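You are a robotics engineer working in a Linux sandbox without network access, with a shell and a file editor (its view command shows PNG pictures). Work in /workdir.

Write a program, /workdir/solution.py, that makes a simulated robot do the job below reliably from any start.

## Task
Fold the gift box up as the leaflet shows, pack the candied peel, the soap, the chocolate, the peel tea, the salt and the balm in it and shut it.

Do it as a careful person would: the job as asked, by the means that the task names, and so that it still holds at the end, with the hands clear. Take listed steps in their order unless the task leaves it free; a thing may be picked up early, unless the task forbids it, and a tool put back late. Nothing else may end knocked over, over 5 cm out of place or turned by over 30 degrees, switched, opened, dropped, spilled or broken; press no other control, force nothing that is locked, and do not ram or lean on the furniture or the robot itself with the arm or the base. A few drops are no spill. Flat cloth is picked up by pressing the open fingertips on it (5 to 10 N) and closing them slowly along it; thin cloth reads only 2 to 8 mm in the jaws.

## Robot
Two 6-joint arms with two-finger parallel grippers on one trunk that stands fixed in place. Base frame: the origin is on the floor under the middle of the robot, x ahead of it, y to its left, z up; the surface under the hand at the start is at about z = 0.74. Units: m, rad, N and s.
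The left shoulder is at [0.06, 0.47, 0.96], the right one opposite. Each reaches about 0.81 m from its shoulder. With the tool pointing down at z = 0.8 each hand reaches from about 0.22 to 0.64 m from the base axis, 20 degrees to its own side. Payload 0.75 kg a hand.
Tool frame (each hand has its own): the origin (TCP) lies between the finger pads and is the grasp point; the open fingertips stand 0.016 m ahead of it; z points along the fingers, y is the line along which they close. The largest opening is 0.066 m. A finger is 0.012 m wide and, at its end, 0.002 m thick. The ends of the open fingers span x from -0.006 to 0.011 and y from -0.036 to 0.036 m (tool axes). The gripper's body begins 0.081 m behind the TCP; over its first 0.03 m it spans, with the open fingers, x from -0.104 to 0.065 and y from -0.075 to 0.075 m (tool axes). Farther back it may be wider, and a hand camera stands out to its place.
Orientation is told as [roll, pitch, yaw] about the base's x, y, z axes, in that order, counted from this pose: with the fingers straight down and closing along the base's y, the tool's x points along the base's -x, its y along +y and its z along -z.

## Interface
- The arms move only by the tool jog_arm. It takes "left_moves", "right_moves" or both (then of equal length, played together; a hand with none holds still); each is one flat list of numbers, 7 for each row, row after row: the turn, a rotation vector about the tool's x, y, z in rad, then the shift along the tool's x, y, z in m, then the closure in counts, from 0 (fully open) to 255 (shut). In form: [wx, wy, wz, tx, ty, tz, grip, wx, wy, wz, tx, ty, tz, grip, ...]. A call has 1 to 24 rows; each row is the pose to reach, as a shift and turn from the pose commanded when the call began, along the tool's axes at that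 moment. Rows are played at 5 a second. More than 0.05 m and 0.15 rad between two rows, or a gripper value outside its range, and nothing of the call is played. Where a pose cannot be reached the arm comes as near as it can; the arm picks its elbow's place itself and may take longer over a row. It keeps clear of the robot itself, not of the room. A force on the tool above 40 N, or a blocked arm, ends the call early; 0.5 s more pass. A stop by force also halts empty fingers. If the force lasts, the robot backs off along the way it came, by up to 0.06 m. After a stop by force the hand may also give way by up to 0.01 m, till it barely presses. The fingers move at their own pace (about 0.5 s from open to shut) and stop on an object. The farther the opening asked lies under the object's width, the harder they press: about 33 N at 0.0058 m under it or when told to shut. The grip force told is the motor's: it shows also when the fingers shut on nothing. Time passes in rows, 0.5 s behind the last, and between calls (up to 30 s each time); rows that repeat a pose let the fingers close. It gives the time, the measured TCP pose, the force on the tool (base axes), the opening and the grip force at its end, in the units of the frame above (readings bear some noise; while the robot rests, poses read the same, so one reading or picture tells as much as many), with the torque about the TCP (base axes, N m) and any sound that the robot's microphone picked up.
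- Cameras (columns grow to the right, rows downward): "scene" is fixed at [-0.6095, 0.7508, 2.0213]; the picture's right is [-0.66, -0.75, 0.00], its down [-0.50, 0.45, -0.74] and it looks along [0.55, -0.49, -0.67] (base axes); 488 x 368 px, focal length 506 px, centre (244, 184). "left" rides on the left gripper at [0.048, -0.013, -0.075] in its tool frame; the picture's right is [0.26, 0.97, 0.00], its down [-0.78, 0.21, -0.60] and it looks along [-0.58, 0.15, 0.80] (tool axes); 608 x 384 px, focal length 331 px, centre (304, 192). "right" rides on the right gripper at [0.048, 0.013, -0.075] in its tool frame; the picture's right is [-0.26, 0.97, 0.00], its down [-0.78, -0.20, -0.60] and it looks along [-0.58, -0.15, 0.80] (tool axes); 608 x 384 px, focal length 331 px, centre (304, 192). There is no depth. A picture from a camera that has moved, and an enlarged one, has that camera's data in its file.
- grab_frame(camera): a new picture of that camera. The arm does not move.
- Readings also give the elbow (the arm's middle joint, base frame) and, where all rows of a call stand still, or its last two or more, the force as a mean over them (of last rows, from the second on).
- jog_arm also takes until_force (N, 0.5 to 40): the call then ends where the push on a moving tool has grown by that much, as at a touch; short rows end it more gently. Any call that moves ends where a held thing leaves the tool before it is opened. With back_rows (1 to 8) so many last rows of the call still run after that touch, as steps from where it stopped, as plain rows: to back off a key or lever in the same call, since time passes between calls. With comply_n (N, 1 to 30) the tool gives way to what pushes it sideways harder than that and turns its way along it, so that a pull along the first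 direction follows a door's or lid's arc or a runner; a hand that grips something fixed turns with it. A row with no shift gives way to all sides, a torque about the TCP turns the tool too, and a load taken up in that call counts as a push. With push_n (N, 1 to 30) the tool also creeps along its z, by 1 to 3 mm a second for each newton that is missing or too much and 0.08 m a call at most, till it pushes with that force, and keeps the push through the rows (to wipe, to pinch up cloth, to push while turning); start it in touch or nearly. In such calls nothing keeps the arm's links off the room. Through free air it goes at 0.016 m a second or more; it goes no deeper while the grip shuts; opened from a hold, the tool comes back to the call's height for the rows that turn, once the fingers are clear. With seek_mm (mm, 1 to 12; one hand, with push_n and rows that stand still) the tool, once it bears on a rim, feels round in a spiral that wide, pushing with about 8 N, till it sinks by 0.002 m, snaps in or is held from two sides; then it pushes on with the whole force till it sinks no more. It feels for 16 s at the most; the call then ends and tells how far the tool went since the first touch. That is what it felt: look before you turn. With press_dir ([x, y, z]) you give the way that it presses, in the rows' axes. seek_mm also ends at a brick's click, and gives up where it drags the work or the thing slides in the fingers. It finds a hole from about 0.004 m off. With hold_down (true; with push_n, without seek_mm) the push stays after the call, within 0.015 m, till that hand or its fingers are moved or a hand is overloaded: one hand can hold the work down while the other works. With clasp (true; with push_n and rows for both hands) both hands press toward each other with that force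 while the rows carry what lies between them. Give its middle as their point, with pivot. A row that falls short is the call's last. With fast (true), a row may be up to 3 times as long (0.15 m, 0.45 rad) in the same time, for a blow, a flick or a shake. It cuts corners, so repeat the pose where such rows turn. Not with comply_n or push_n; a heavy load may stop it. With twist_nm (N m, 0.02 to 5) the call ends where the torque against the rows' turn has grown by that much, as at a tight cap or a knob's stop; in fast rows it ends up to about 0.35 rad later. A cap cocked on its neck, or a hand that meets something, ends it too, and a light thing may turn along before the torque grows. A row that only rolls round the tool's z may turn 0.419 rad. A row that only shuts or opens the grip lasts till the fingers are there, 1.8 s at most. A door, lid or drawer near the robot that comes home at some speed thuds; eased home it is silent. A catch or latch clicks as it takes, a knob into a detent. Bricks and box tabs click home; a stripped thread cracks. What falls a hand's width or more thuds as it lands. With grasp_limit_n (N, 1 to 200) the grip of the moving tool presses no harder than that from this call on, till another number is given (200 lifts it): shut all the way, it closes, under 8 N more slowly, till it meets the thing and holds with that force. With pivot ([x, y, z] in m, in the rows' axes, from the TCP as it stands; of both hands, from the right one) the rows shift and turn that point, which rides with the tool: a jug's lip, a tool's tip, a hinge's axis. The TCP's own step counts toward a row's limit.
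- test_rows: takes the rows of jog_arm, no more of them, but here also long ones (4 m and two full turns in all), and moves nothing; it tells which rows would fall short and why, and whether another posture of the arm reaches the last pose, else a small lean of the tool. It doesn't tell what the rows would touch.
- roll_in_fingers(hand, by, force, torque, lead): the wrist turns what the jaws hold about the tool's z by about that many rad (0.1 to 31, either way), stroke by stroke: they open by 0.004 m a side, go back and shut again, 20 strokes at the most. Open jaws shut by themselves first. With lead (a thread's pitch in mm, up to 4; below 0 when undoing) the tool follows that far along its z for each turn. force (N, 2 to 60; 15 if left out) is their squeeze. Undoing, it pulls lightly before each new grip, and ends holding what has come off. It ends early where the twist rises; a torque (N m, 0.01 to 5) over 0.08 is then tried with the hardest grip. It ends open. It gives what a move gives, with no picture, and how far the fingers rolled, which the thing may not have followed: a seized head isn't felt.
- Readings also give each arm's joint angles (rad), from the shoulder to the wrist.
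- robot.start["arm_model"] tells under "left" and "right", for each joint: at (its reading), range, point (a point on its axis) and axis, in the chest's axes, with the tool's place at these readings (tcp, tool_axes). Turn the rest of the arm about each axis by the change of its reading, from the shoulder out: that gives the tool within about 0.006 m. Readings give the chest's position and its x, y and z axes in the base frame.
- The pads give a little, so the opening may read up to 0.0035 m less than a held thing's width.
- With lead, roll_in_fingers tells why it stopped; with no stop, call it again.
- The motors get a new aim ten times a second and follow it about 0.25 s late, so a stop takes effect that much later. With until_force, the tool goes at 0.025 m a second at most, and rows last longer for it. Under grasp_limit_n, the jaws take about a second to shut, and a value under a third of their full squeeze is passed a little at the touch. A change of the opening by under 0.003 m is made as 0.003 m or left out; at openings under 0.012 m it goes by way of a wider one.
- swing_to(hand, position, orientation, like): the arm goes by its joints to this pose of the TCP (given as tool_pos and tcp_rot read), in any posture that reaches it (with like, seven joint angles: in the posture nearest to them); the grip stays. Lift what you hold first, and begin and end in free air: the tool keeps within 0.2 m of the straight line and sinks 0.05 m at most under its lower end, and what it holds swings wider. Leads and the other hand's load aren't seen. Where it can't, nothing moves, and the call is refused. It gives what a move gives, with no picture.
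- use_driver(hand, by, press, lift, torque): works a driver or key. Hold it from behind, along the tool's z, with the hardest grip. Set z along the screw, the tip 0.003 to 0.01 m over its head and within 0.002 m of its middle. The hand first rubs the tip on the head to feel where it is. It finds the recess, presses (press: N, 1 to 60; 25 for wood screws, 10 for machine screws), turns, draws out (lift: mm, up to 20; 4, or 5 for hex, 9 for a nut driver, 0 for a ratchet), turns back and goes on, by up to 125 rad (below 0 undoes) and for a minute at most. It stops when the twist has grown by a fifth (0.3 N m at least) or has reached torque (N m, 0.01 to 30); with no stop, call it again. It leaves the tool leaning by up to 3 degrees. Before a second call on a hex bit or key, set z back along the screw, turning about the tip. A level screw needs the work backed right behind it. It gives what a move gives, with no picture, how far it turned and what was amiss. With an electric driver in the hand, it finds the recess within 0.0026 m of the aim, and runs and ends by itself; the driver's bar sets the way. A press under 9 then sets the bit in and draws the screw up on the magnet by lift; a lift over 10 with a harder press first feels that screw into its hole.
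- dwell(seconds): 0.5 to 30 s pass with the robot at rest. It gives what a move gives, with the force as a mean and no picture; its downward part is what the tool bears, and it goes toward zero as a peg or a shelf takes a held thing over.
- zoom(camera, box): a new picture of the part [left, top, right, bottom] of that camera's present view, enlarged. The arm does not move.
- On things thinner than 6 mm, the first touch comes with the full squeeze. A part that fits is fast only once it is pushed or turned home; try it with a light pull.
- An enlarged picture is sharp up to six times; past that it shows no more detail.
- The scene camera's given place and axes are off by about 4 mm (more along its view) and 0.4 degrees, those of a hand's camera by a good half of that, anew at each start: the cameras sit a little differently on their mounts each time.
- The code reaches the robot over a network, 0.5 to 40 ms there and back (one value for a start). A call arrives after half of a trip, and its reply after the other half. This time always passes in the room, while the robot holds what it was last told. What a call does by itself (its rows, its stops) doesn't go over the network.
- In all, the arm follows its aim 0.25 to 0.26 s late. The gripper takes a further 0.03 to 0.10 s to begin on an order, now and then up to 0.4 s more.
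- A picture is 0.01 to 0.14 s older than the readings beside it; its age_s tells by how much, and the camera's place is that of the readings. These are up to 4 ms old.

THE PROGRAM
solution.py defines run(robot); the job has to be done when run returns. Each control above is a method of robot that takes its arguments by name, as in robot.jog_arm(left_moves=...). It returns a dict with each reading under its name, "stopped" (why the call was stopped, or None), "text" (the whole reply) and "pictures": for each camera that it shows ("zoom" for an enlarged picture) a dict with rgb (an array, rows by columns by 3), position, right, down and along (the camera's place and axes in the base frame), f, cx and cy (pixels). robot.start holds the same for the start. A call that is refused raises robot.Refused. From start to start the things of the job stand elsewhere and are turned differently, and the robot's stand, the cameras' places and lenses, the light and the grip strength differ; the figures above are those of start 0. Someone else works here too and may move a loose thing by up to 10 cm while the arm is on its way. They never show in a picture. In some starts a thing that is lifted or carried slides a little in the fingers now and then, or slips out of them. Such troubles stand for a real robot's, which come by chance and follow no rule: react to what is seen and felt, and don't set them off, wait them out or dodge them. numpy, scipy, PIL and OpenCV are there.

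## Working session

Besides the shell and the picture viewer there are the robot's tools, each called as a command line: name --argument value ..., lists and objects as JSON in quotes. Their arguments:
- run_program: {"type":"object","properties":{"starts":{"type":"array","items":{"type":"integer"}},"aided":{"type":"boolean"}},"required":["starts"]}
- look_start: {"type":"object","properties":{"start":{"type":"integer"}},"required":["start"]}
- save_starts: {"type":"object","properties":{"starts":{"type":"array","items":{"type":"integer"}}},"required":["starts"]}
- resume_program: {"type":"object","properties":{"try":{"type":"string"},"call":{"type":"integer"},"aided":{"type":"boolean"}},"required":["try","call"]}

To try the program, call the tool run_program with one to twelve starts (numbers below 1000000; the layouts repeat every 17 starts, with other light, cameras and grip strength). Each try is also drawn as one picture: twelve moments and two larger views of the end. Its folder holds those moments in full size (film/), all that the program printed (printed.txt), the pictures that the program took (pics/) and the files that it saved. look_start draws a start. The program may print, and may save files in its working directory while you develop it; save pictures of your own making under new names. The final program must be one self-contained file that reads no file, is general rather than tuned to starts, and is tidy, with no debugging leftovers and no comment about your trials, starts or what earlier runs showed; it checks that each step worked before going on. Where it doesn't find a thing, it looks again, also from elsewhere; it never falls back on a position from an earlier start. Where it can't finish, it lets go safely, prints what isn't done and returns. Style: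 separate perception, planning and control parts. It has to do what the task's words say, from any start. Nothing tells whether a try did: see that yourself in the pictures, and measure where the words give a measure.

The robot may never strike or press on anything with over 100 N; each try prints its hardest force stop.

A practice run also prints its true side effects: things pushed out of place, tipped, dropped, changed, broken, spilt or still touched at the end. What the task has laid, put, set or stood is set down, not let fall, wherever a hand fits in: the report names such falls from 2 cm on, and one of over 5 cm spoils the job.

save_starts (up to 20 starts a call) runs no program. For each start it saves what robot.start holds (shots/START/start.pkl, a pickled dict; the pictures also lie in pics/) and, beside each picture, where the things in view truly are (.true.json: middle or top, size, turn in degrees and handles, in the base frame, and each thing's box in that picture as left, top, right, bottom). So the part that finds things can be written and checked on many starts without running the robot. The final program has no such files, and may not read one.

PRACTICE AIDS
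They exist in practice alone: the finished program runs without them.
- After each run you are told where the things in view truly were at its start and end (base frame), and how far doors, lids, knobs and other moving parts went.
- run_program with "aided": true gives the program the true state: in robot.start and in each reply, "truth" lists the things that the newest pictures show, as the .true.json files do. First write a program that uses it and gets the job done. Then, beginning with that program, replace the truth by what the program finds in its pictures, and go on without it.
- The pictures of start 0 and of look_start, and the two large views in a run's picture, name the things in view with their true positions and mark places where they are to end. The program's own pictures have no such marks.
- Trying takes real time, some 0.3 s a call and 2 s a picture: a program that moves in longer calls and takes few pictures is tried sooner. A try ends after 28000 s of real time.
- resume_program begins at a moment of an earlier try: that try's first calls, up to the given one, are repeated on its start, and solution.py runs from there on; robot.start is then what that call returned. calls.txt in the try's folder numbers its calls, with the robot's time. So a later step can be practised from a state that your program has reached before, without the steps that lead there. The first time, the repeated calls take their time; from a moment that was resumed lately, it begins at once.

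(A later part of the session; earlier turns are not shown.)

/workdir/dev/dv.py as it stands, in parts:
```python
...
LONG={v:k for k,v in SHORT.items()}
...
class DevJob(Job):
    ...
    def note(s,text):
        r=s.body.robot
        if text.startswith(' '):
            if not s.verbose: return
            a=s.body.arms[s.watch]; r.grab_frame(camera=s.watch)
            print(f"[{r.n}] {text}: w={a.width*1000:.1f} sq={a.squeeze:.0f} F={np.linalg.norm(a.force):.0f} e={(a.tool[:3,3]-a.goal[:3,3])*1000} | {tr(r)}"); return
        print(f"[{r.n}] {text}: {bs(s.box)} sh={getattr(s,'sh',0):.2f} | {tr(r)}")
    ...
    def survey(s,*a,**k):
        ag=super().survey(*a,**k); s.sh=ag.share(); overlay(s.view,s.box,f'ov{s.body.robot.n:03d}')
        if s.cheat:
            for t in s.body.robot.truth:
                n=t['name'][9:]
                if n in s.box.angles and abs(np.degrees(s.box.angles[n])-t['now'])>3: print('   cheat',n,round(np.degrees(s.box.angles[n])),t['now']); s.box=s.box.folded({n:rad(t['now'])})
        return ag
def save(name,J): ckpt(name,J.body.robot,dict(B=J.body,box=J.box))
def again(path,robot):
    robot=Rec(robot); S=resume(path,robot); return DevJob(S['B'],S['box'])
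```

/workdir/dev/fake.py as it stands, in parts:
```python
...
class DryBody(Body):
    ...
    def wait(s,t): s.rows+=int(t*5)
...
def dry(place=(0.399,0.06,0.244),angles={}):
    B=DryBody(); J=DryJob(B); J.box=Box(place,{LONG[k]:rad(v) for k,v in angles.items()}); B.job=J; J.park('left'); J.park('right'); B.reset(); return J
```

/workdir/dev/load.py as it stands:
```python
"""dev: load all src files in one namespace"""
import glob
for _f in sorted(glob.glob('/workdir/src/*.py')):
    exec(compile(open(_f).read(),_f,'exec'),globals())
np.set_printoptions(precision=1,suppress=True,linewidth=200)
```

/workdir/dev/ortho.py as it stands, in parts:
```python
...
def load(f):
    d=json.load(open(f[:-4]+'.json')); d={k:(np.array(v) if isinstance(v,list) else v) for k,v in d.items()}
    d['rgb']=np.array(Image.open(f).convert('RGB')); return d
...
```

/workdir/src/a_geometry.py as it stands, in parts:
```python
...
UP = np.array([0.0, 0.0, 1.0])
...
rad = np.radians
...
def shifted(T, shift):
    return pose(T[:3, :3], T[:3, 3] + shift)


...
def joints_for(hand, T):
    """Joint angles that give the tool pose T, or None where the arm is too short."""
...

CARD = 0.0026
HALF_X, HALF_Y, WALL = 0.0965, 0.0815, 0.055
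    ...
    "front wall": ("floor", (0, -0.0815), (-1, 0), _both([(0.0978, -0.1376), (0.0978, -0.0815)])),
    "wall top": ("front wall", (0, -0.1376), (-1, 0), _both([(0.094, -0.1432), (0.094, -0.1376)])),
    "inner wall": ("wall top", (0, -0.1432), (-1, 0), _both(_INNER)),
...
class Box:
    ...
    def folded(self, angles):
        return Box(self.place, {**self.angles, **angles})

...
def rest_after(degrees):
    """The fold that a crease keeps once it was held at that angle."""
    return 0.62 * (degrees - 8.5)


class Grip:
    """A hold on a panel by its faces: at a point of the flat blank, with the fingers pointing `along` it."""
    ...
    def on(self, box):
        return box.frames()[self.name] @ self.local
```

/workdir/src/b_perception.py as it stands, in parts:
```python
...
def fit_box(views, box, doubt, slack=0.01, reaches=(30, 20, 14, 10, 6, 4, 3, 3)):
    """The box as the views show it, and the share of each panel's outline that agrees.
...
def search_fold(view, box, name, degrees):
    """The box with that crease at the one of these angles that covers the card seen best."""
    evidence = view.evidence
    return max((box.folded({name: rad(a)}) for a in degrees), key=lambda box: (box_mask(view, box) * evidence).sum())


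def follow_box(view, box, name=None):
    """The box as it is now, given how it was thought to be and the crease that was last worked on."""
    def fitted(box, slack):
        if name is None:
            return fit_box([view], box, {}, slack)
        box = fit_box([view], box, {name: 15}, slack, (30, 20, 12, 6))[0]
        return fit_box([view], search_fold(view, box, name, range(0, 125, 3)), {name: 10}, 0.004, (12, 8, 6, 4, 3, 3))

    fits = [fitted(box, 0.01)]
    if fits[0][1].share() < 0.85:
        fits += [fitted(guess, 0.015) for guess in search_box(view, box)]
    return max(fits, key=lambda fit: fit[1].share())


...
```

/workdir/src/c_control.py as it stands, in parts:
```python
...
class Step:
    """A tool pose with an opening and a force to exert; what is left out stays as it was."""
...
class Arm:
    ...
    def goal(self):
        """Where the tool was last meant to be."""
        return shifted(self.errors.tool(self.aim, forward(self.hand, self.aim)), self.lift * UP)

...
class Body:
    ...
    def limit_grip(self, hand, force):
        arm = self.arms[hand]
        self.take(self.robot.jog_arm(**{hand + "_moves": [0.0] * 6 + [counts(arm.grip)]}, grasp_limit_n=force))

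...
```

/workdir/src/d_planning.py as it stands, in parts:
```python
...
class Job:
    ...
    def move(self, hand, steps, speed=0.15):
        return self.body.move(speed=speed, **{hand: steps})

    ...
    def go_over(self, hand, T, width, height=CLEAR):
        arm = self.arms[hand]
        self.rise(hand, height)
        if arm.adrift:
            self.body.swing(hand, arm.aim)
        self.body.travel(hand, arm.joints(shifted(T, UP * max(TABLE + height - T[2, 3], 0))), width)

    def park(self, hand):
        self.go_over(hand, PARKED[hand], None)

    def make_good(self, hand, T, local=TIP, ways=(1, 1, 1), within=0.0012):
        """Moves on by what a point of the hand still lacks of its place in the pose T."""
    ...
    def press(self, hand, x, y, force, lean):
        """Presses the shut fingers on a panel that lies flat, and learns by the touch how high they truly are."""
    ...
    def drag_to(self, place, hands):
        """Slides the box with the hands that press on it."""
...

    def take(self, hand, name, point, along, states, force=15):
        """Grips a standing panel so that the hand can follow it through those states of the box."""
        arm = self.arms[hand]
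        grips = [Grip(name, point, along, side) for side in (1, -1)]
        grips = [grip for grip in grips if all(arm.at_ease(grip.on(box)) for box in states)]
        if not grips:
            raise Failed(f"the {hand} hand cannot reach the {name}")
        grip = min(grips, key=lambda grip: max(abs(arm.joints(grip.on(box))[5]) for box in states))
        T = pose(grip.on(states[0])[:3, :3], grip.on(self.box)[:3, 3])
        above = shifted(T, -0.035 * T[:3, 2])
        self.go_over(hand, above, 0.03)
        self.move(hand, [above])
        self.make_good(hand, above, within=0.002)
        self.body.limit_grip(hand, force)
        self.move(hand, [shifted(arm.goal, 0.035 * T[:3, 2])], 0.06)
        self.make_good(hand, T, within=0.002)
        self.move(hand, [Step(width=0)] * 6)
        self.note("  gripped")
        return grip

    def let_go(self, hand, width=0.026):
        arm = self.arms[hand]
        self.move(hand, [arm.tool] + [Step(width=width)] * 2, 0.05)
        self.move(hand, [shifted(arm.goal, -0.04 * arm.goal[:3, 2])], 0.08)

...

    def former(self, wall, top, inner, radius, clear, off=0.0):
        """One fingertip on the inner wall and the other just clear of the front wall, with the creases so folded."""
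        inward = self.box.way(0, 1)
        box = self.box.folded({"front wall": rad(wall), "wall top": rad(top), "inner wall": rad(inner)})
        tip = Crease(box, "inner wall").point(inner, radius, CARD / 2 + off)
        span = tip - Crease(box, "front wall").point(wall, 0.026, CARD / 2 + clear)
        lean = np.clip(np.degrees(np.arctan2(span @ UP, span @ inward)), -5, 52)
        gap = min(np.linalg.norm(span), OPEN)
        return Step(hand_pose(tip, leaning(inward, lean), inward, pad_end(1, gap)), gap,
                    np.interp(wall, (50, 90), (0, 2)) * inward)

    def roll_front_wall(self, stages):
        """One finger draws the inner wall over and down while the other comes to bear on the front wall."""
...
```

resume_program --try "032_start11" --call 653 --aided true

```text
start 11: the program ran to its end; ended at 1025 s after 49 calls; force stops 0; side effects: gift box front is still touched; gift box inner is still touched; picture: runs/038_start11/film.png
truly, at the start (base frame, m): gift box middle [0.399, 0.06, 0.741], turned 14.0 degrees; candied peel middle [0.353, -0.23, 0.749], turned -71.0 degrees; gift box inside top [0.398, 0.061, 0.743], turned 14.0 degrees; soap middle [0.479, -0.242, 0.749], turned -123.0 degrees; chocolate middle [0.572, -0.156, 0.748], turned -77.0 degrees; peel tea middle [0.299, -0.372, 0.749], turned -97.0 degrees; salt middle [0.419, -0.365, 0.749], turned -114.0 degrees; balm middle [0.607, -0.331, 0.748], turned -76.0 degrees; gift box left side middle [0.278, 0.029, 0.741], turned to 0.0 degrees (shut 90.0, open 0.0); gift box left front ear middle [0.305, -0.075, 0.741], turned to -0.0 degrees (shut 90.0, open 0.0); gift box left back ear middle [0.252, 0.133, 0.741], turned to 0.0 degrees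 (shut 90.0, open 0.0); gift box front wall middle [0.426, -0.046, 0.741], turned to -0.0 degrees (shut 90.0, open 0.0); gift box wall top middle [0.433, -0.076, 0.741], turned to -0.0 degrees (shut 90.0, open 0.0); gift box back wall middle [0.372, 0.166, 0.741], turned to -0.0 degrees (shut 90.0, open 0.0); gift box inner wall middle [0.441, -0.106, 0.741], turned to -0.0 degrees (shut 90.0, open 0.0); gift box left lid wing middle [0.236, 0.242, 0.741], turned to 0.0 degrees (shut 90.0, open 0.0)
truly, at the end (base frame, m): gift box middle [0.383, 0.045, 0.741], turned -3.0 degrees; candied peel middle [0.353, -0.23, 0.749], turned -71.0 degrees; gift box inside top [0.383, 0.046, 0.743], turned -3.0 degrees; soap middle [0.479, -0.242, 0.749], turned -123.0 degrees; chocolate middle [0.572, -0.156, 0.748], turned -77.0 degrees; peel tea middle [0.299, -0.372, 0.749], turned -97.0 degrees; salt middle [0.419, -0.365, 0.749], turned -114.0 degrees; balm middle [0.607, -0.331, 0.748], turned -76.0 degrees; gift box wall top middle [0.379, -0.033, 0.798], turned to 60.6 degrees (shut 90.0, open 0.0); gift box inner wall middle [0.379, -0.031, 0.773], turned to 118.9 degrees (shut 90.0, open 0.0); gift box front wall middle [0.379, -0.037, 0.769], turned to 90.4 degrees (shut 90.0, open 0.0); gift box right back ear middle [0.456, 0.127, 0.77], turned to 75.1 degrees (shut 90.0, open 0.0); gift box right side middle [0.48, 0.04, 0.769], turned to 88.0 degrees (shut 90.0, open 0.0); gift box left side middle [0.285, 0.049, 0.769], turned to 88.0 degrees (shut 90.0, open 0.0); gift box right lid wing middle [0.506, 0.256, 0.742], turned to 0.1 degrees (shut 90.0, open 0.0); gift box back wall middle [0.388, 0.154, 0.741], turned to -0.0 degrees (shut 90.0, open 0.0)
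truly, parts that move: gift box left side turns from 90 (shut) to 0 (open) degrees: 0 at the start, 0 to 137.2 on the way, 88 at the end; gift box left front ear turns from 90 (shut) to 0 (open) degrees: -0 at the start, -4.6 to 136.1 on the way, 90 at the end; gift box left back ear turns from 90 (shut) to 0 (open) degrees: 0 at the start, -4.5 to 136 on the way, 75.6 at the end; gift box front wall turns from 90 (shut) to 0 (open) degrees: -0 at the start, -4.1 to 92.7 on the way, 90.4 at the end; gift box wall top turns from 90 (shut) to 0 (open) degrees: -0 at the start, -0.2 to 60.6 on the way, 60.6 at the end; gift box back wall turns from 90 (shut) to 0 (open) degrees: -0 at the start, -0.7 to 0.2 on the way, -0 at the end; gift box inner wall turns from 90 (shut) to 0 (open) degrees: -0 at the start, -1.3 to 123.9 on the way, 118.9 at the end; gift box left lid wing turns from 90 (shut) to 0 (open) degrees: 0 at the start, 0 to 0.1 on the way, 0.1 at the end
ush [-106.3   30.    46.6] [-5.6  6.1  1.8]: w=8.6 sq=15 F=6 e=[0.  0.2 0. ] | box [0.371, 0.047, 0.741] y1 t0 RS=87.9 LS=87.9 LBE=75.6 RFE=90 LFE=90 FW=90.5 WT=60 IW=119.5
[668]   push [-105.2   29.9   46.7] [-7.7  8.6  4.2]: w=8.6 sq=15 F=6 e=[ 0.6 -0.3  0.1] | box [0.372, 0.046, 0.741] y1 t0 RS=87.9 LS=88 LBE=75.6 RFE=90 LFE=90 FW=90.5 WT=60 IW=119.5
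[670]   push [-96.6  28.4  46.9] [-8.7  9.3  5.9]: w=8.4 sq=15 F=4 e=[ 5.8 -3.6 -0.2] | box [0.38, 0.043, 0.741] y-1 t0 RS=87.9 LS=88 LBE=75.6 RFE=90 LFE=90 FW=90.5 WT=60.1 IW=119.4
[672]   push [-90.   27.7  46.7] [-9.4  7.6  5. ]: w=8.4 sq=15 F=4 e=[ 9.5 -6.4  0.1] | box [0.386, 0.041, 0.741] y-2 t0 RS=87.9 LS=88 LBE=75.6 RFE=90 LFE=90 FW=90.5 WT=60.1 IW=119.4
[675]   off: w=8.4 sq=14 F=7 e=[ 9.5 -6.4  0.1] | box [0.386, 0.041, 0.741] y-2 t0 RS=87.9 LS=88 LBE=75.6 RFE=90 LFE=90 FW=90.5 WT=60.1 IW=119.4
[682]   near: w=8.8 sq=16 F=5 e=[ 9.1 -5.8 -0.1] | box [0.388, 0.041, 0.742] y-4 t0 RS=87.7 LS=88 RBE=75.1 RFE=90 LFE=90 FW=90.5 WT=60.2 IW=119.4
[684]   push [117.1  29.4  57.8] [ 6.2 -3.2 -2.1]: w=8.6 sq=15 F=5 e=[ 6.6 -4.3 -0.1] | box [0.385, 0.043, 0.741] y-3 t0 RS=87.8 LS=88 RBE=75.1 RFE=90 LFE=90 FW=90.5 WT=60.1 IW=119.4
[686]   push [113.3  31.1  58.1] [10.5 -5.8 -0.6]: w=8.6 sq=15 F=5 e=[ 5.5 -3.7 -0.2] | box [0.383, 0.043, 0.741] y-3 t0 RS=87.9 LS=88 RBE=75.1 RFE=90 LFE=90 FW=90.5 WT=60.1 IW=119.4
[688]   push [109.5  32.8  58. ] [10.9 -5.6  1.1]: w=8.6 sq=15 F=4 e=[ 4.7 -3.2 -0.1] | box [0.382, 0.044, 0.741] y-2 t0 RS=87.9 LS=88 RBE=75.1 RFE=90 LFE=90 FW=90.5 WT=60.2 IW=119.4
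[690]   push [91.1 30.4 49.1] [ 9.6 -7.  -4.6]: w=8.6 sq=14 F=4 e=[ 4.7 -3.2 -0.1] | box [0.382, 0.044, 0.741] y-2 t0 RS=87.9 RBE=75.1 RFE=90 LFE=90 FW=90.5 WT=60.2 IW=119.4
[692]   push [80.6 29.8 49.1] [ 9.8 -6.6 -4.6]: w=8.6 sq=15 F=4 e=[ 4.7 -3.2 -0.1] | box [0.382, 0.044, 0.741] y-2 t0 RS=87.9 RBE=75.1 RFE=90 LFE=90 FW=90.5 WT=60.2 IW=119.4
[695]   off: w=8.6 sq=15 F=6 e=[ 4.8 -2.7 -0.2] | box [0.383, 0.044, 0.741] y-3 t0 RS=87.9 LS=88 RBE=75.1 RFE=90 LFE=90 FW=90.5 WT=60.1 IW=119.4
CKPT in 695
[698]   loose: w=8.8 sq=7 F=10 e=[0.2 0.2 0. ] | box [0.383, 0.045, 0.741] y-3 t0 RS=87.9 LS=88 RBE=75.1 RFE=90 LFE=90 FW=90.5 WT=60.2 IW=119.3
[700]   drag: w=8.8 sq=7 F=13 e=[ 0.3 -0.2 -1.8] | box [0.383, 0.045, 0.741] y-3 t0 RS=87.9 LS=88 RBE=75.1 RFE=90 LFE=90 FW=90.4 WT=60.4 IW=119.1
[702]   drag: w=8.8 sq=7 F=12 e=[ 0.3 -0.2 -1.9] | box [0.383, 0.045, 0.741] y-3 t0 RS=88 LS=88 RBE=75.1 RFE=90 LFE=90 FW=90.4 WT=60.6 IW=118.9
```

```bash
cd /workdir
cat > solution.py <<'E'
import sys; sys.path.insert(0,'/workdir/dev')
from dv import *
def run(robot):
    J=again('032_start11/sq',robot); J.watch='right'
    J.box=Box([0.371,0.043,0.03],J.box.angles); box=J.box; L=J.arms['left']; R=J.arms['right']
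    J.move('right',[Step(R.tool,0.0,-6*UP)]*3)
    for f in (8,6,5,4,3,2,1):
        J.body.limit_grip('right',f); J.move('right',[Step(width=0)]*6); J.note(f'  limit {f}')
    for w in (0.012,0.015,0.018,0.021):
        J.body.limit_grip('right',20); J.move('right',[Step(width=w)]*6); J.note(f'  width {w}')
    J.move('right',[Step(push=-14*UP)]*6); J.note('  down')
    for w in (0.018,0.015,0.012,0.0):
        J.move('right',[Step(width=w)]*6); J.note(f'  width {w}')
E
```

```text
(no output)
```

resume_program --try "032_start11" --call 653 --aided true

```text
start 11: the program ran to its end; ended at 1018 s after 44 calls; force stops 0; side effects: gift box is still touched; gift box front is still touched; gift box inner is still touched; picture: runs/039_start11/film.png
truly, at the start (base frame, m): gift box middle [0.399, 0.06, 0.741], turned 14.0 degrees; candied peel middle [0.353, -0.23, 0.749], turned -71.0 degrees; gift box inside top [0.398, 0.061, 0.743], turned 14.0 degrees; soap middle [0.479, -0.242, 0.749], turned -123.0 degrees; chocolate middle [0.572, -0.156, 0.748], turned -77.0 degrees; peel tea middle [0.299, -0.372, 0.749], turned -97.0 degrees; salt middle [0.419, -0.365, 0.749], turned -114.0 degrees; balm middle [0.607, -0.331, 0.748], turned -76.0 degrees; gift box left side middle [0.278, 0.029, 0.741], turned to 0.0 degrees (shut 90.0, open 0.0); gift box left front ear middle [0.305, -0.075, 0.741], turned to -0.0 degrees (shut 90.0, open 0.0); gift box left back ear middle [0.252, 0.133, 0.741], turned to 0.0 degrees (shut 90.0, open 0.0); gift box front wall middle [0.426, -0.046, 0.741], turned to -0.0 degrees (shut 90.0, open 0.0); gift box wall top middle [0.433, -0.076, 0.741], turned to -0.0 degrees (shut 90.0,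 open 0.0); gift box back wall middle [0.372, 0.166, 0.741], turned to -0.0 degrees (shut 90.0, open 0.0); gift box inner wall middle [0.441, -0.106, 0.741], turned to -0.0 degrees (shut 90.0, open 0.0); gift box left lid wing middle [0.236, 0.242, 0.741], turned to 0.0 degrees (shut 90.0, open 0.0)
truly, at the end (base frame, m): gift box middle [0.371, 0.046, 0.741], turned 1.0 degrees; candied peel middle [0.353, -0.23, 0.749], turned -71.0 degrees; gift box inside top [0.371, 0.048, 0.743], turned 1.0 degrees; soap middle [0.479, -0.242, 0.749], turned -123.0 degrees; chocolate middle [0.572, -0.156, 0.748], turned -77.0 degrees; peel tea middle [0.299, -0.372, 0.749], turned -97.0 degrees; salt middle [0.419, -0.365, 0.749], turned -114.0 degrees; balm middle [0.607, -0.331, 0.748], turned -76.0 degrees; gift box inner wall middle [0.373, -0.029, 0.773], turned to 120.6 degrees (shut 90.0, open 0.0); gift box front wall middle [0.373, -0.035, 0.769], turned to 90.5 degrees (shut 90.0, open 0.0); gift box wall top middle [0.373, -0.032, 0.798], turned to 58.8 degrees (shut 90.0, open 0.0); gift box back wall middle [0.368, 0.155, 0.742], turned to 0.0 degrees (shut 90.0, open 0.0); gift box right front ear middle [0.441, -0.03, 0.77], turned to 90.0 degrees (shut 90.0, open 0.0); gift box right back ear middle [0.438, 0.134, 0.77], turned to 75.1 degrees (shut 90.0, open 0.0); gift box left back ear middle [0.3, 0.13, 0.77], turned to 75.6 degrees (shut 90.0, open 0.0); gift box right side middle [0.468, 0.049, 0.769], turned to 87.8 degrees (shut 90.0, open 0.0)
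truly, parts that move: gift box left side turns from 90 (shut) to 0 (open) degrees: 0 at the start, 0 to 0 on the way, 0 at the end; gift box left front ear turns from 90 (shut) to 0 (open) degrees: -0 at the start, -0 to -0 on the way, -0 at the end; gift box left back ear turns from 90 (shut) to 0 (open) degrees: 0 at the start, 0 to 75.6 on the way, 75.6 at the end; gift box front wall turns from 90 (shut) to 0 (open) degrees: -0 at the start, -0 to 90.5 on the way, 90.5 at the end; gift box wall top turns from 90 (shut) to 0 (open) degrees: -0 at the start, -0 to 59.8 on the way, 58.8 at the end; gift box back wall turns from 90 (shut) to 0 (open) degrees: -0 at the start, -0 to -0 on the way, 0 at the end; gift box inner wall turns from 90 (shut) to 0 (open) degrees: -0 at the start, -0 to 120.8 on the way, 120.6 at the end; gift box left lid wing turns from 90 (shut) to 0 (open) degrees: 0 at the start, 0 to 0 on the way, 0 at the end
[657]   limit 8: w=8.8 sq=9 F=11 e=[0.1 0.1 0.2] | box [0.371, 0.047, 0.741] y2 t0 RS=87.9 RBE=75.1 LBE=75.6 RFE=90 FW=90.5 WT=59.7 IW=119.6
[660]   limit 6: w=8.8 sq=8 F=3 e=[-0.   0.1  0.2] | box [0.371, 0.047, 0.741] y2 t0 RS=87.9 RBE=75.1 LBE=75.6 RFE=90 FW=90.5 WT=59.8 IW=119.6
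[663]   limit 5: w=9.0 sq=6 F=4 e=[-0.   0.1  0.2] | box [0.371, 0.047, 0.741] y2 t0 RS=87.9 RBE=75.1 LBE=75.6 RFE=90 FW=90.5 WT=59.8 IW=119.4
[666]   limit 4: w=9.0 sq=5 F=3 e=[-0.   0.1  0.2] | box [0.371, 0.047, 0.741] y2 t0 RS=87.9 RBE=75.1 LBE=75.6 RFE=90 FW=90.5 WT=59.8 IW=119.4
[669]   limit 3: w=9.5 sq=3 F=5 e=[-0.   0.2  0.2] | box [0.371, 0.047, 0.741] y2 t0 RS=87.9 RBE=75.1 LBE=75.6 RFE=90 FW=90.4 WT=59.7 IW=119
[672]   limit 2: w=9.5 sq=4 F=5 e=[-0.   0.2  0.2] | box [0.371, 0.047, 0.741] y2 t0 RS=87.9 RBE=75.1 LBE=75.6 RFE=90 FW=90.4 WT=59.7 IW=119
[675]   limit 1: w=9.7 sq=3 F=5 e=[-0.   0.2  0.2] | box [0.371, 0.047, 0.741] y2 t0 RS=87.9 RBE=75.1 LBE=75.6 RFE=90 FW=90.4 WT=59.6 IW=118.9
[678]   width 0.012: w=12.0 sq=4 F=3 e=[-1.   1.2 -0. ] | box [0.371, 0.047, 0.741] y2 t0 RS=87.8 RBE=75.1 LBE=75.6 RFE=89.7 FW=90.2 WT=53.3 IW=119.1
[681]   width 0.015: w=15.3 sq=1 F=2 e=[-1.2  1.6 -0. ] | box [0.371, 0.047, 0.741] y2 t0 RS=87.8 RBE=75.1 LBE=75.6 RFE=89.6 FW=89.7 WT=52.5 IW=114.8
[684]   width 0.018: w=18.9 sq=1 F=1 e=[-1.2  2.   0.1] | box [0.371, 0.047, 0.741] y2 t0 RS=87.7 RBE=75.1 LBE=75.6 RFE=89.5 FW=89.3 WT=51.6 IW=111.2
[687]   width 0.021: w=22.1 sq=1 F=2 e=[-1.3  2.2  0.1] | box [0.371, 0.047, 0.741] y2 t0 RS=87.7 RBE=75.1 LBE=75.6 RFE=89.5 FW=89 WT=50.6 IW=108.3
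[689]   down: w=22.1 sq=1 F=4 e=[-2.8 -0.3 -5.6] | box [0.371, 0.047, 0.741] y2 t0 RS=87.7 RBE=75.1 LBE=75.6 RFE=89.6 FW=89.7 WT=51.3 IW=116.1
[691]   width 0.018: w=18.7 sq=2 F=7 e=[-3.3 -1.  -6.4] | box [0.371, 0.047, 0.741] y2 t0 RS=87.8 RBE=75.1 LBE=75.6 RFE=89.7 FW=90.2 WT=52.3 IW=119.7
[693]   width 0.015: w=15.3 sq=1 F=7 e=[-3.3 -0.  -6.6] | box [0.371, 0.046, 0.741] y2 t0 RS=87.8 RBE=75.1 LBE=75.6 RFE=89.8 FW=90.3 WT=52.8 IW=120.3
[695]   width 0.012: w=13.0 sq=2 F=2 e=[-3.4  0.2 -6.8] | box [0.371, 0.046, 0.741] y2 t0 RS=87.8 RBE=75.1 LBE=75.6 RFE=89.9 FW=90.4 WT=53.8 IW=120.8
[697]   width 0.0: w=8.6 sq=18 F=1 e=[-3.6 -0.3 -7.8] | box [0.371, 0.046, 0.741] y1 t0 RS=87.8 RBE=75.1 LBE=75.6 RFE=90 FW=90.5 WT=58.8 IW=120.6
```

```bash
cd /workdir
python3 - <<'E'
import re
p='src/a_geometry.py'; s=open(p).read()
s=s.replace('"wall top": ("front wall", (0, -0.1376), (-1, 0)','"wall top": ("front wall", (0, -0.1368), (-1, 0)')
s=s.replace('CARD = 0.0026','CARD = 0.0028')
open(p,'w').write(s)
p='src/d_planning.py'; s=open(p).read()
s=s.replace('''    def take(self, hand, name, point, along, states, force=15):
        """Grips a standing panel so that the hand can follow it through those states of the box."""''','''    def take(self, hand, name, point, along, states, force=15, depth=0.035, width=0.03):
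        """Grips a standing panel so that the hand can follow it through those states of the box."""''')
s=s.replace('''        above = shifted(T, -0.035 * T[:3, 2])
        self.go_over(hand, above, 0.03)''','''        above = shifted(T, -depth * T[:3, 2])
        self.go_over(hand, above, width)''')
s=s.replace("[shifted(arm.goal, 0.035 * T[:3, 2])], 0.06)\n        self.make_good(hand, T, within=0.002)","[shifted(arm.goal, depth * T[:3, 2])], 0.06)\n        self.make_good(hand, T)")
s=s.replace('''    def let_go(self, hand, width=0.026):''','''    def let_go(self, hand, width=0.026, depth=0.04):''').replace("shifted(arm.goal, -0.04 * arm.goal[:3, 2])","shifted(arm.goal, -depth * arm.goal[:3, 2])")
s=s.replace('''    def former(self,''','''    def fold_wall_top(self, low=36, end=112):
        """Grips the narrow wall top itself, so that only its outer crease bends, and turns it past square."""
        wall, top, inner = (np.degrees(self.box.angles[name]) for name in ("front wall", "wall top", "inner wall"))

        def states(first, last, count):
            return [self.box.folded({"front wall": rad(a), "wall top": rad(b), "inner wall": 0.0})
                    for a, b in np.linspace(first, last, count)]

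        there, back = states((wall, top + inner), (low, end), 9), states((low, end), (wall - 3, rest_after(end)), 4)
        grip = self.take("left", "wall top", (0.0, -0.139, 0), (0, 1), there, 30, 0.07, 0.04)
        for k, box in enumerate(there):
            self.move("left", [Step(grip.on(box), push=-min(k, 4) * UP)], 0.04)
            if k % 2 == 0:
                self.note(f"  turning {k}")
        self.make_good("left", grip.on(there[-1]))
        self.note("  turned")
        self.body.wait(6.0)
        self.note("  turned")
        self.move("left", [Step(grip.on(box), push=0) for box in back], 0.05)
        self.box = back[-1]
        self.let_go("left", 0.03, 0.07)

    def former(self,''')
open(p,'w').write(s)
E
cat > /tmp/t.py <<'E'
import sys; sys.path.insert(0,'/workdir/dev')
from fake import *
for y in (0.042,0.08):
  J=dry((0.37,y,0),dict(RS=79,LS=79,RBE=75,LBE=75,RFE=85,LFE=85,FW=47,WT=9,IW=21))
  J.fold_wall_top(); J.note('wt'); print(J.arms['left'].q)
E
python3 /tmp/t.py
```

```text
Traceback (most recent call last):
  File "/tmp/t.py", line 5, in <module>
    J.fold_wall_top(); J.note('wt'); print(J.arms['left'].q)
    ~~~~~~~~~~~~~~~^^
  File "/workdir/src/d_planning.py", line 299, in fold_wall_top
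    grip = self.take("left", "wall top", (0.0, -0.139, 0), (0, 1), there, 30, 0.07, 0.04)
  File "/workdir/src/d_planning.py", line 135, in take
    raise Failed(f"the {hand} hand cannot reach the {name}")
load.Failed: the left hand cannot reach the wall top
```

```bash
cd /workdir && cat > /tmp/t.py <<'E'
import sys; sys.path.insert(0,'/workdir/dev')
from fake import *
np.set_printoptions(precision=2)
for hand,xs,ys in (('left',(0.37,0.42),(0.045,0.10,0.19)),):
 for x in xs:
  for y in ys:
   for X in (-0.03,0.02):
    print(hand,x,y,X)
    for side in (1,-1):
      g=Grip("wall top",(X,-0.139,0),(0,1,),side); o=[]
      for a,b in ((47,30),(44,55),(40,85),(36,112)):
        T=g.on(Box((x,y,0),{'front wall':rad(a),'wall top':rad(b)})); q=joints_for(hand,T); o.append(None if q is None else q[1:])
      print('  ',*o)
E
python3 /tmp/t.py | head -40
```

```text
left 0.37 0.045 -0.03
   None [1.07 0.7  0.08 1.24 1.04] [0.82 1.33 0.65 0.56 0.5 ] [ 0.85  1.57  1.85  0.57 -0.72]
   None [ 1.04  0.75  0.08  1.21 -2.09] [ 0.81  1.36  0.66  0.54 -2.65] [0.84 1.59 1.89 0.57 2.39]
left 0.37 0.045 0.02
   None None [0.92 1.14 0.6  0.68 0.5 ] [ 0.93  1.39  1.63  0.61 -0.53]
   None None [ 0.9   1.17  0.61  0.65 -2.64] [0.91 1.42 1.67 0.6  2.58]
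left 0.37 0.1 -0.03
   None [0.84 1.14 0.1  1.03 0.97] [0.7  1.58 0.83 0.5  0.25] [ 0.76  1.77  1.93  0.66 -0.89]
   None [ 0.83  1.17  0.1   1.01 -2.16] [ 0.69  1.61  0.84  0.48 -2.9 ] [0.75 1.8  1.96 0.65 2.23]
left 0.37 0.1 0.02
   None [0.96 0.91 0.1  1.15 0.9 ] [0.78 1.41 0.75 0.6  0.28] [ 0.83  1.6   1.73  0.68 -0.71]
   None [ 0.94  0.96  0.1   1.12 -2.23] [ 0.77  1.44  0.76  0.59 -2.86] [0.82 1.63 1.76 0.67 2.4 ]
left 0.37 0.19 -0.03
   [ 0.82  1.2  -0.12  1.32  1.05] [0.61 1.58 0.13 0.82 0.83] [ 0.54  1.9   1.09  0.48 -0.16] [ 0.66  2.04  1.92  0.79 -1.07]
   [ 0.8   1.22 -0.12  1.31 -2.08] [ 0.6   1.61  0.13  0.81 -2.3 ] [0.53 1.93 1.11 0.47 2.97] [0.65 2.06 1.95 0.79 2.04]
left 0.37 0.19 0.02
   [ 0.93  0.98 -0.14  1.42  0.96] [0.7  1.41 0.13 0.92 0.76] [ 0.63  1.73  0.95  0.57 -0.07] [ 0.73  1.86  1.74  0.8  -0.92]
   [ 0.91  1.02 -0.13  1.4  -2.16] [ 0.69  1.44  0.13  0.9  -2.37] [0.61 1.76 0.97 0.56 3.06] [0.71 1.89 1.77 0.8  2.2 ]
left 0.42 0.045 -0.03
   None None [0.92 1.14 0.6  0.68 0.5 ] [ 0.93  1.39  1.63  0.61 -0.53]
   None None [ 0.9   1.17  0.61  0.65 -2.64] [0.91 1.42 1.67 0.6  2.58]
left 0.42 0.045 0.02
   None None [1.05 0.87 0.55 0.83 0.54] [ 1.03  1.17  1.43  0.67 -0.33]
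   None None [ 1.03  0.92  0.56  0.8  -2.61] [1.01 1.21 1.46 0.66 2.78]
left 0.42 0.1 -0.03
   None [0.96 0.91 0.1  1.15 0.9 ] [0.78 1.41 0.75 0.6  0.28] [ 0.83  1.6   1.73  0.68 -0.71]
   None [ 0.94  0.96  0.1   1.12 -2.23] [ 0.77  1.44  0.76  0.59 -2.86] [0.82 1.63 1.76 0.67 2.4 ]
left 0.42 0.1 0.02
   None [1.16 0.52 0.1  1.35 0.86] [0.89 1.19 0.67 0.73 0.33] [ 0.92  1.4   1.54  0.72 -0.53]
   None [ 1.11  0.61  0.1   1.3  -2.28] [ 0.87  1.23  0.68  0.71 -2.82] [0.91 1.43 1.56 0.71 2.58]
left 0.42 0.19 -0.03
   [ 0.93  0.98 -0.14  1.42  0.96] [0.7  1.41 0.13 0.92 0.76] [ 0.63  1.73  0.95  0.57 -0.07] [ 0.73  1.86  1.74  0.8  -0.92]
   [ 0.91  1.02 -0.13  1.4  -2.16] [ 0.69  1.44  0.13  0.9  -2.37] [0.61 1.76 0.97 0.56 3.06] [0.71 1.89 1.77 0.8  2.2 ]
left 0.42 0.19 0.02
   [ 1.1   0.64 -0.15  1.58  0.87] [0.82 1.19 0.13 1.03 0.7 ] [0.72 1.54 0.84 0.68 0.01] [ 0.81  1.67  1.58  0.83 -0.75]
   [ 1.06  0.71 -0.15  1.55 -2.25] [ 0.8   1.23  0.13  1.01 -2.43] [0.71 1.57 0.85 0.66 3.14] [0.79 1.7  1.6  0.82 2.36]
```

```bash
cd /workdir && cat > /tmp/t.py <<'E'
import sys; sys.path.insert(0,'/workdir/dev')
from fake import *
np.set_printoptions(precision=2)
for hand,xs,ys in (('right',(0.345,0.37),(0.02,0.04)),):
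 for x in xs:
  for y in ys:
   for X in (-0.02,):
    print(hand,x,y,X)
    for side in (1,):
      g=Grip("wall top",(X,-0.139,0),(0,1,),side); o=[]
      for a,b in ((47,30),(30,100),(25,110),(15,115)):
        T=g.on(Box((x,y,0),{'front wall':rad(a),'wall top':rad(b)})); q=joints_for(hand,T); o.append(None if q is None else q[1:])
      print('  ',*o)
for i in range(17):
    T={}
    for f in glob.glob(f'shots/{i}/pics/*.true.json'):
        d=json.load(open(f)); d=d if isinstance(d,list) else d['things']
        for t in d: T[t['name']]=t
    print(i,T['gift box']['centre'][:2],T['gift box']['yaw'],*[f"{n[:4]}({t['centre'][0]:.2f},{t['centre'][1]:.2f})" for n,t in T.items() if not n.startswith('gift')])
E
python3 /tmp/t.py | head -40
```

```text
right 0.345 0.02 -0.02
   [0.5  1.8  0.23 0.68 0.7 ] [ 1.07  0.9  -0.32  1.8   1.11] [ 1.16  0.78 -0.36  1.91  1.09] [ 1.07  0.94 -0.32  1.76  1.12]
right 0.345 0.04 -0.02
   [0.54 1.73 0.22 0.7  0.75] [ 1.17  0.7  -0.32  1.9   1.09] [ 1.28  0.52 -0.37  2.04  1.06] [ 1.16  0.75 -0.31  1.85  1.1 ]
right 0.37 0.02 -0.02
   [0.54 1.73 0.23 0.72 0.67] [ 1.13  0.77 -0.35  1.85  1.05] [ 1.23  0.62 -0.39  1.97  1.03] [ 1.13  0.81 -0.34  1.8   1.06]
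right 0.37 0.04 -0.02
   [0.58 1.65 0.22 0.75 0.71] [ 1.26  0.51 -0.35  1.98  1.02] None [ 1.24  0.59 -0.35  1.92  1.04]
0 [0.389, 0.055] 5.0 cand(0.31,-0.25) soap(0.46,-0.26) choc(0.57,-0.21) peel(0.35,-0.36) salt(0.42,-0.41) balm(0.50,-0.36)
1 [0.421, 0.021] 11.0 cand(0.35,-0.23) soap(0.45,-0.25) choc(0.55,-0.25) peel(0.35,-0.37) salt(0.45,-0.36) balm(0.55,-0.34)
2 [0.44, 0.025] -17.0 cand(0.31,-0.20) soap(0.46,-0.27) choc(0.56,-0.20) peel(0.32,-0.30) salt(0.44,-0.39) balm(0.54,-0.37)
3 [0.419, 0.076] -19.0 cand(0.34,-0.23) soap(0.48,-0.22) choc(0.56,-0.18) peel(0.37,-0.34) salt(0.47,-0.37) balm(0.56,-0.40)
4 [0.423, 0.055] 22.0 cand(0.31,-0.19) soap(0.44,-0.24) choc(0.54,-0.18) peel(0.33,-0.36) salt(0.47,-0.33) balm(0.61,-0.38)
5 [0.437, 0.055] -17.0 cand(0.42,-0.33) soap(0.42,-0.24) choc(0.53,-0.21) peel(0.30,-0.33) salt(0.48,-0.34) balm(0.47,-0.43)
6 [0.462, 0.044] 3.0 cand(0.33,-0.25) soap(0.42,-0.28) choc(0.52,-0.21) peel(0.31,-0.41) salt(0.48,-0.36) balm(0.56,-0.34)
7 [0.458, 0.067] 0.0 cand(0.30,-0.20) soap(0.44,-0.29) choc(0.57,-0.28) peel(0.33,-0.34) salt(0.45,-0.37) balm(0.54,-0.41)
8 [0.42, 0.064] 25.0 cand(0.32,-0.17) soap(0.42,-0.23) choc(0.54,-0.25) peel(0.30,-0.29) salt(0.43,-0.38) balm(0.67,-0.23)
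9 [0.442, 0.071] 15.0 cand(0.34,-0.16) soap(0.42,-0.22) choc(0.51,-0.25) peel(0.32,-0.25) salt(0.44,-0.33) balm(0.53,-0.35)
10 [0.428, 0.044] -16.0 cand(0.31,-0.20) soap(0.42,-0.26) choc(0.57,-0.30) peel(0.32,-0.32) salt(0.44,-0.40) balm(0.57,-0.40)
11 [0.399, 0.06] 14.0 cand(0.35,-0.23) soap(0.48,-0.24) choc(0.57,-0.16) peel(0.30,-0.37) salt(0.42,-0.36) balm(0.61,-0.33)
12 [0.421, 0.048] 34.0 cand(0.30,-0.25) soap(0.47,-0.27) choc(0.57,-0.23) peel(0.31,-0.33) salt(0.44,-0.36) balm(0.53,-0.36)
13 [0.395, 0.057] -19.0 cand(0.31,-0.19) soap(0.44,-0.24) choc(0.51,-0.24) peel(0.38,-0.36) salt(0.47,-0.40) balm(0.54,-0.33)
14 [0.449, 0.036] 6.0 cand(0.34,-0.27) soap(0.43,-0.25) choc(0.55,-0.24) peel(0.30,-0.38) salt(0.42,-0.35) balm(0.59,-0.36)
15 [0.409, 0.053] -34.0 cand(0.33,-0.24) soap(0.41,-0.23) choc(0.55,-0.19) peel(0.38,-0.33) salt(0.46,-0.36) balm(0.54,-0.35)
16 [0.45, 0.056] -10.0 cand(0.37,-0.28) soap(0.46,-0.29) choc(0.55,-0.20) peel(0.30,-0.33) salt(0.44,-0.39) balm(0.62,-0.29)
```

```bash
cd /workdir && python3 - <<'E'
p='src/b_perception.py'; s=open(p).read()
old=s[s.index('    def fitted(box, slack):'):s.index('    fits = [fitted(box, 0.01)]')]
new='''    doubt = {crease: 4 for crease, angle in box.angles.items() if angle > rad(8)}

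    def fitted(box, slack):
        if name is None:
            return fit_box([view], box, doubt, slack)
        box = fit_box([view], box, {**doubt, name: 15}, slack, (30, 20, 12, 6))[0]
        box = search_fold(view, box, name, range(0, 125, 3))
        return fit_box([view], box, {**doubt, name: 10}, 0.004, (12, 8, 6, 4, 3, 3))

'''
s=s.replace(old,new); open(p,'w').write(s)
p='src/d_planning.py'; s=open(p).read()
s=s.replace('(0.0, -0.139, 0), (0, 1), there, 30','(-0.02, -0.139, 0), (0, 1), there, 30'); open(p,'w').write(s)
E
cat > /tmp/t.py <<'E'
import sys; sys.path.insert(0,'/workdir/dev')
from fake import *
for y in (0.19,):
  J=dry((0.365,y,0),dict(RS=79,LS=79,RBE=75,LBE=75,RFE=85,LFE=85,FW=47,WT=9,IW=21))
  J.survey('left',0,-0.08); J.note('look')
  J.fold_wall_top(); J.note('wt'); print(J.arms['left'].q)
E
python3 /tmp/t.py
cat > solution.py <<'E'
import sys; sys.path.insert(0,'/workdir/dev')
from dv import *
def run(robot):
    J=again('029_start11/raised',robot); J.watch='left'; J.cheat=True
    J.box=Box((0.3697,0.0416,0),{LONG[k]:rad(v) for k,v in dict(RS=74,LS=76,RBE=75,LBE=76,RFE=79,LFE=80,FW=47,WT=9,IW=21).items()})
    J.park('right')
    J.drag_to(vec(0.365,0.19,0),['left'])
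    J.survey('left',0,-0.08); J.note('seen'); save('seen',J)
    J.fold_wall_top()
    J.survey('left',0,-0.08); J.note('top'); save('top',J)
E
```

```text
look                   hands=387 table=246 stand=92 leaf=262 box=157 bend=1.50 q1=0.27 q5=0.31 q4=1.23 q3=0.00 rows 26
wt                     hands=245 table=23 stand=96 leaf=180 box=20 bend=0.78 q1=0.85 q5=1.06 q4=0.49 q3=1.90 rows 114
[0.8 0.4 1.7 0.3 0.8 0.6]
```

resume_program --try "029_start11" --call 579 --aided true

```text
start 11: the program ran to its end; ended at 940 s after 44 calls; force stops 0; side effects: none; picture: runs/040_start11/film.png
truly, at the start (base frame, m): gift box middle [0.399, 0.06, 0.741], turned 14.0 degrees; candied peel middle [0.353, -0.23, 0.749], turned -71.0 degrees; gift box inside top [0.398, 0.061, 0.743], turned 14.0 degrees; soap middle [0.479, -0.242, 0.749], turned -123.0 degrees; chocolate middle [0.572, -0.156, 0.748], turned -77.0 degrees; peel tea middle [0.299, -0.372, 0.749], turned -97.0 degrees; salt middle [0.419, -0.365, 0.749], turned -114.0 degrees; balm middle [0.607, -0.331, 0.748], turned -76.0 degrees; gift box left side middle [0.278, 0.029, 0.741], turned to 0.0 degrees (shut 90.0, open 0.0); gift box left front ear middle [0.305, -0.075, 0.741], turned to -0.0 degrees (shut 90.0, open 0.0); gift box left back ear middle [0.252, 0.133, 0.741], turned to 0.0 degrees (shut 90.0, open 0.0); gift box front wall middle [0.426, -0.046, 0.741], turned to -0.0 degrees (shut 90.0, open 0.0); gift box wall top middle [0.433, -0.076, 0.741], turned to -0.0 degrees (shut 90.0, open 0.0); gift box back wall middle [0.372, 0.166, 0.741], turned to -0.0 degrees (shut 90.0, open 0.0); gift box inner wall middle [0.441, -0.106, 0.741], turned to -0.0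 degrees (shut 90.0, open 0.0); gift box left lid wing middle [0.236, 0.242, 0.741], turned to 0.0 degrees (shut 90.0, open 0.0)
truly, at the end (base frame, m): gift box middle [0.364, 0.19, 0.742], turned 1.0 degrees; candied peel middle [0.353, -0.23, 0.749], turned -71.0 degrees; gift box inside top [0.364, 0.192, 0.743], turned 1.0 degrees; soap middle [0.479, -0.242, 0.749], turned -123.0 degrees; chocolate middle [0.572, -0.156, 0.748], turned -77.0 degrees; peel tea middle [0.299, -0.372, 0.749], turned -97.0 degrees; salt middle [0.419, -0.365, 0.749], turned -114.0 degrees; balm middle [0.607, -0.331, 0.748], turned -76.0 degrees; gift box inner wall middle [0.367, 0.076, 0.809], turned to 20.8 degrees (shut 90.0, open 0.0); gift box left front ear middle [0.291, 0.105, 0.775], turned to 79.9 degrees (shut 90.0, open 0.0); gift box left side middle [0.261, 0.188, 0.768], turned to 75.9 degrees (shut 90.0, open 0.0); gift box wall top middle [0.368, 0.066, 0.78], turned to 50.5 degrees (shut 90.0, open 0.0); gift box front wall middle [0.367, 0.087, 0.759], turned to 39.8 degrees (shut 90.0, open 0.0); gift box left back ear middle [0.287, 0.274, 0.775], turned to 75.6 degrees (shut 90.0, open 0.0); gift box right front ear middle [0.442, 0.108, 0.776], turned to 78.5 degrees (shut 90.0, open 0.0); gift box right side middle [0.468, 0.193, 0.768], turned to 74.9 degrees (shut 90.0, open 0.0)
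truly, parts that move: gift box left side turns from 90 (shut) to 0 (open) degrees: 0 at the start, 0 to 137.2 on the way, 75.9 at the end; gift box left front ear turns from 90 (shut) to 0 (open) degrees: -0 at the start, -4.6 to 136.1 on the way, 79.9 at the end; gift box left back ear turns from 90 (shut) to 0 (open) degrees: 0 at the start, -4.5 to 136 on the way, 75.6 at the end; gift box front wall turns from 90 (shut) to 0 (open) degrees: -0 at the start, -4.1 to 84.8 on the way, 39.8 at the end; gift box wall top turns from 90 (shut) to 0 (open) degrees: -0 at the start, -0.2 to 87 on the way, 50.5 at the end; gift box back wall turns from 90 (shut) to 0 (open) degrees: -0 at the start, -0.7 to 0.2 on the way, 0 at the end; gift box inner wall turns from 90 (shut) to 0 (open) degrees: -0 at the start, -1.3 to 54 on the way, 20.8 at the end; gift box left lid wing turns from 90 (shut) to 0 (open) degrees: 0 at the start, 0 to 0.1 on the way, 0.1 at the end
[590] seen: (365.3,186.9,0.4) RS=74 LS=78 RBE=75 LBE=76 RFE=79 LFE=80 FW=45 WT=8 IW=21 sh=0.95 | box [0.367, 0.188, 0.742] y1 t0 RS=74.3 LS=75.6 LBE=75.6 RFE=78 LFE=79.5 FW=43 WT=9.5 IW=21.3
CKPT seen 590
[596]   gripped: w=2.9 sq=24 F=4 e=[-1.1  0.6  0.1] | box [0.367, 0.187, 0.742] y1 t0 RS=74.3 LS=75.6 LBE=75.6 RFE=78 LFE=79.4 FW=41.8 WT=17.3 IW=21.3
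[598]   turning 0: w=2.9 sq=23 F=15 e=[-1.9 -1.2 -0.8] | box [0.366, 0.189, 0.742] y1 t0 RS=74.3 LS=75.6 LBE=75.6 RFE=78 LFE=79.4 FW=44.8 WT=15.9 IW=19.4
[601]   turning 2: w=3.2 sq=24 F=11 e=[-0.7 -1.2  2.4] | box [0.367, 0.187, 0.742] y1 t0 RS=74.3 LS=75.6 LBE=75.6 RFE=78 LFE=79.4 FW=46.9 WT=27.8 IW=24.5
[604]   turning 4: w=3.8 sq=25 F=8 e=[-0.8 -2.2  3. ] | box [0.368, 0.187, 0.742] y1 t0 RS=74.3 LS=75.6 LBE=75.6 RFE=78 LFE=79.4 FW=44.3 WT=40.5 IW=31.4
[607]   turning 6: w=3.8 sq=23 F=8 e=[-2.2 -1.5  0.2] | box [0.368, 0.19, 0.742] y-1 t0 RS=74.3 LS=75.6 LBE=75.6 RFE=78 LFE=79.4 FW=36.7 WT=65.4 IW=32.4
[610]   turning 8: w=4.2 sq=24 F=9 e=[-2.8 -0.7 -0.4] | box [0.368, 0.192, 0.742] y-1 t0 RS=74.6 LS=75.6 LBE=75.6 RFE=80.4 LFE=79.5 FW=32.6 WT=86.5 IW=24.9
[615]   turned: w=4.2 sq=24 F=9 e=[-7.8 -4.5 -1.3] | box [0.368, 0.191, 0.742] y0 t0 RS=74.8 LS=75.7 LBE=75.6 RFE=82.6 LFE=81.7 FW=33.3 WT=86.8 IW=25.2
[617]   turned: w=4.0 sq=25 F=9 e=[-7.7 -4.4 -1.2] | box [0.368, 0.191, 0.742] y0 t0 RS=74.8 LS=75.8 LBE=75.6 RFE=83.2 LFE=82.3 FW=33.4 WT=87 IW=25.2
   cheat inner wall 0 20.8
   cheat wall top 68 50.5
[623] top: (362.8,188.4,0.9) RS=75 LS=79 RBE=75 LBE=76 RFE=80 LFE=80 FW=42 WT=50 IW=21 sh=0.89 | box [0.364, 0.19, 0.742] y1 t0 RS=74.9 LS=75.9 LBE=75.6 RFE=78.5 LFE=79.9 FW=39.8 WT=50.5 IW=20.8
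CKPT top 623
```

```bash
cd /workdir
cat > solution.py <<'E'
import sys; sys.path.insert(0,'/workdir/dev')
from dv import *
def run(robot):
    J=again('040_start11/top',robot); J.watch='right'; J.cheat=True
    J.press('left',0,0.04,16,35); J.drag_to(vec(0.37,0.045,J.box.place[2]),['left'])
    J.survey('right',0,-0.08); J.note('seen'); save('held',J)
    st=[(40,50,21,0.028,0.03,0.015),(40,50,21,0.028,0.03,0),(68,62,26,0.028,0.02,0),(84,74,32,0.028,0.012,0),(86,85,42,0.028,0.006,0),(88,90,55,0.028,0.002,0),(89,90,70,0.029,0,0),(90,85,85,0.030,0,0),(90,82,98,0.031,0,0)]
    J.roll_front_wall(st); save('sq',J)
    J.move("right", [Step(push=0)]); J.let_go("right", 0.04)
    J.survey('right',0,-0.05); J.note('roll')
E
```

```text
(no output)
```

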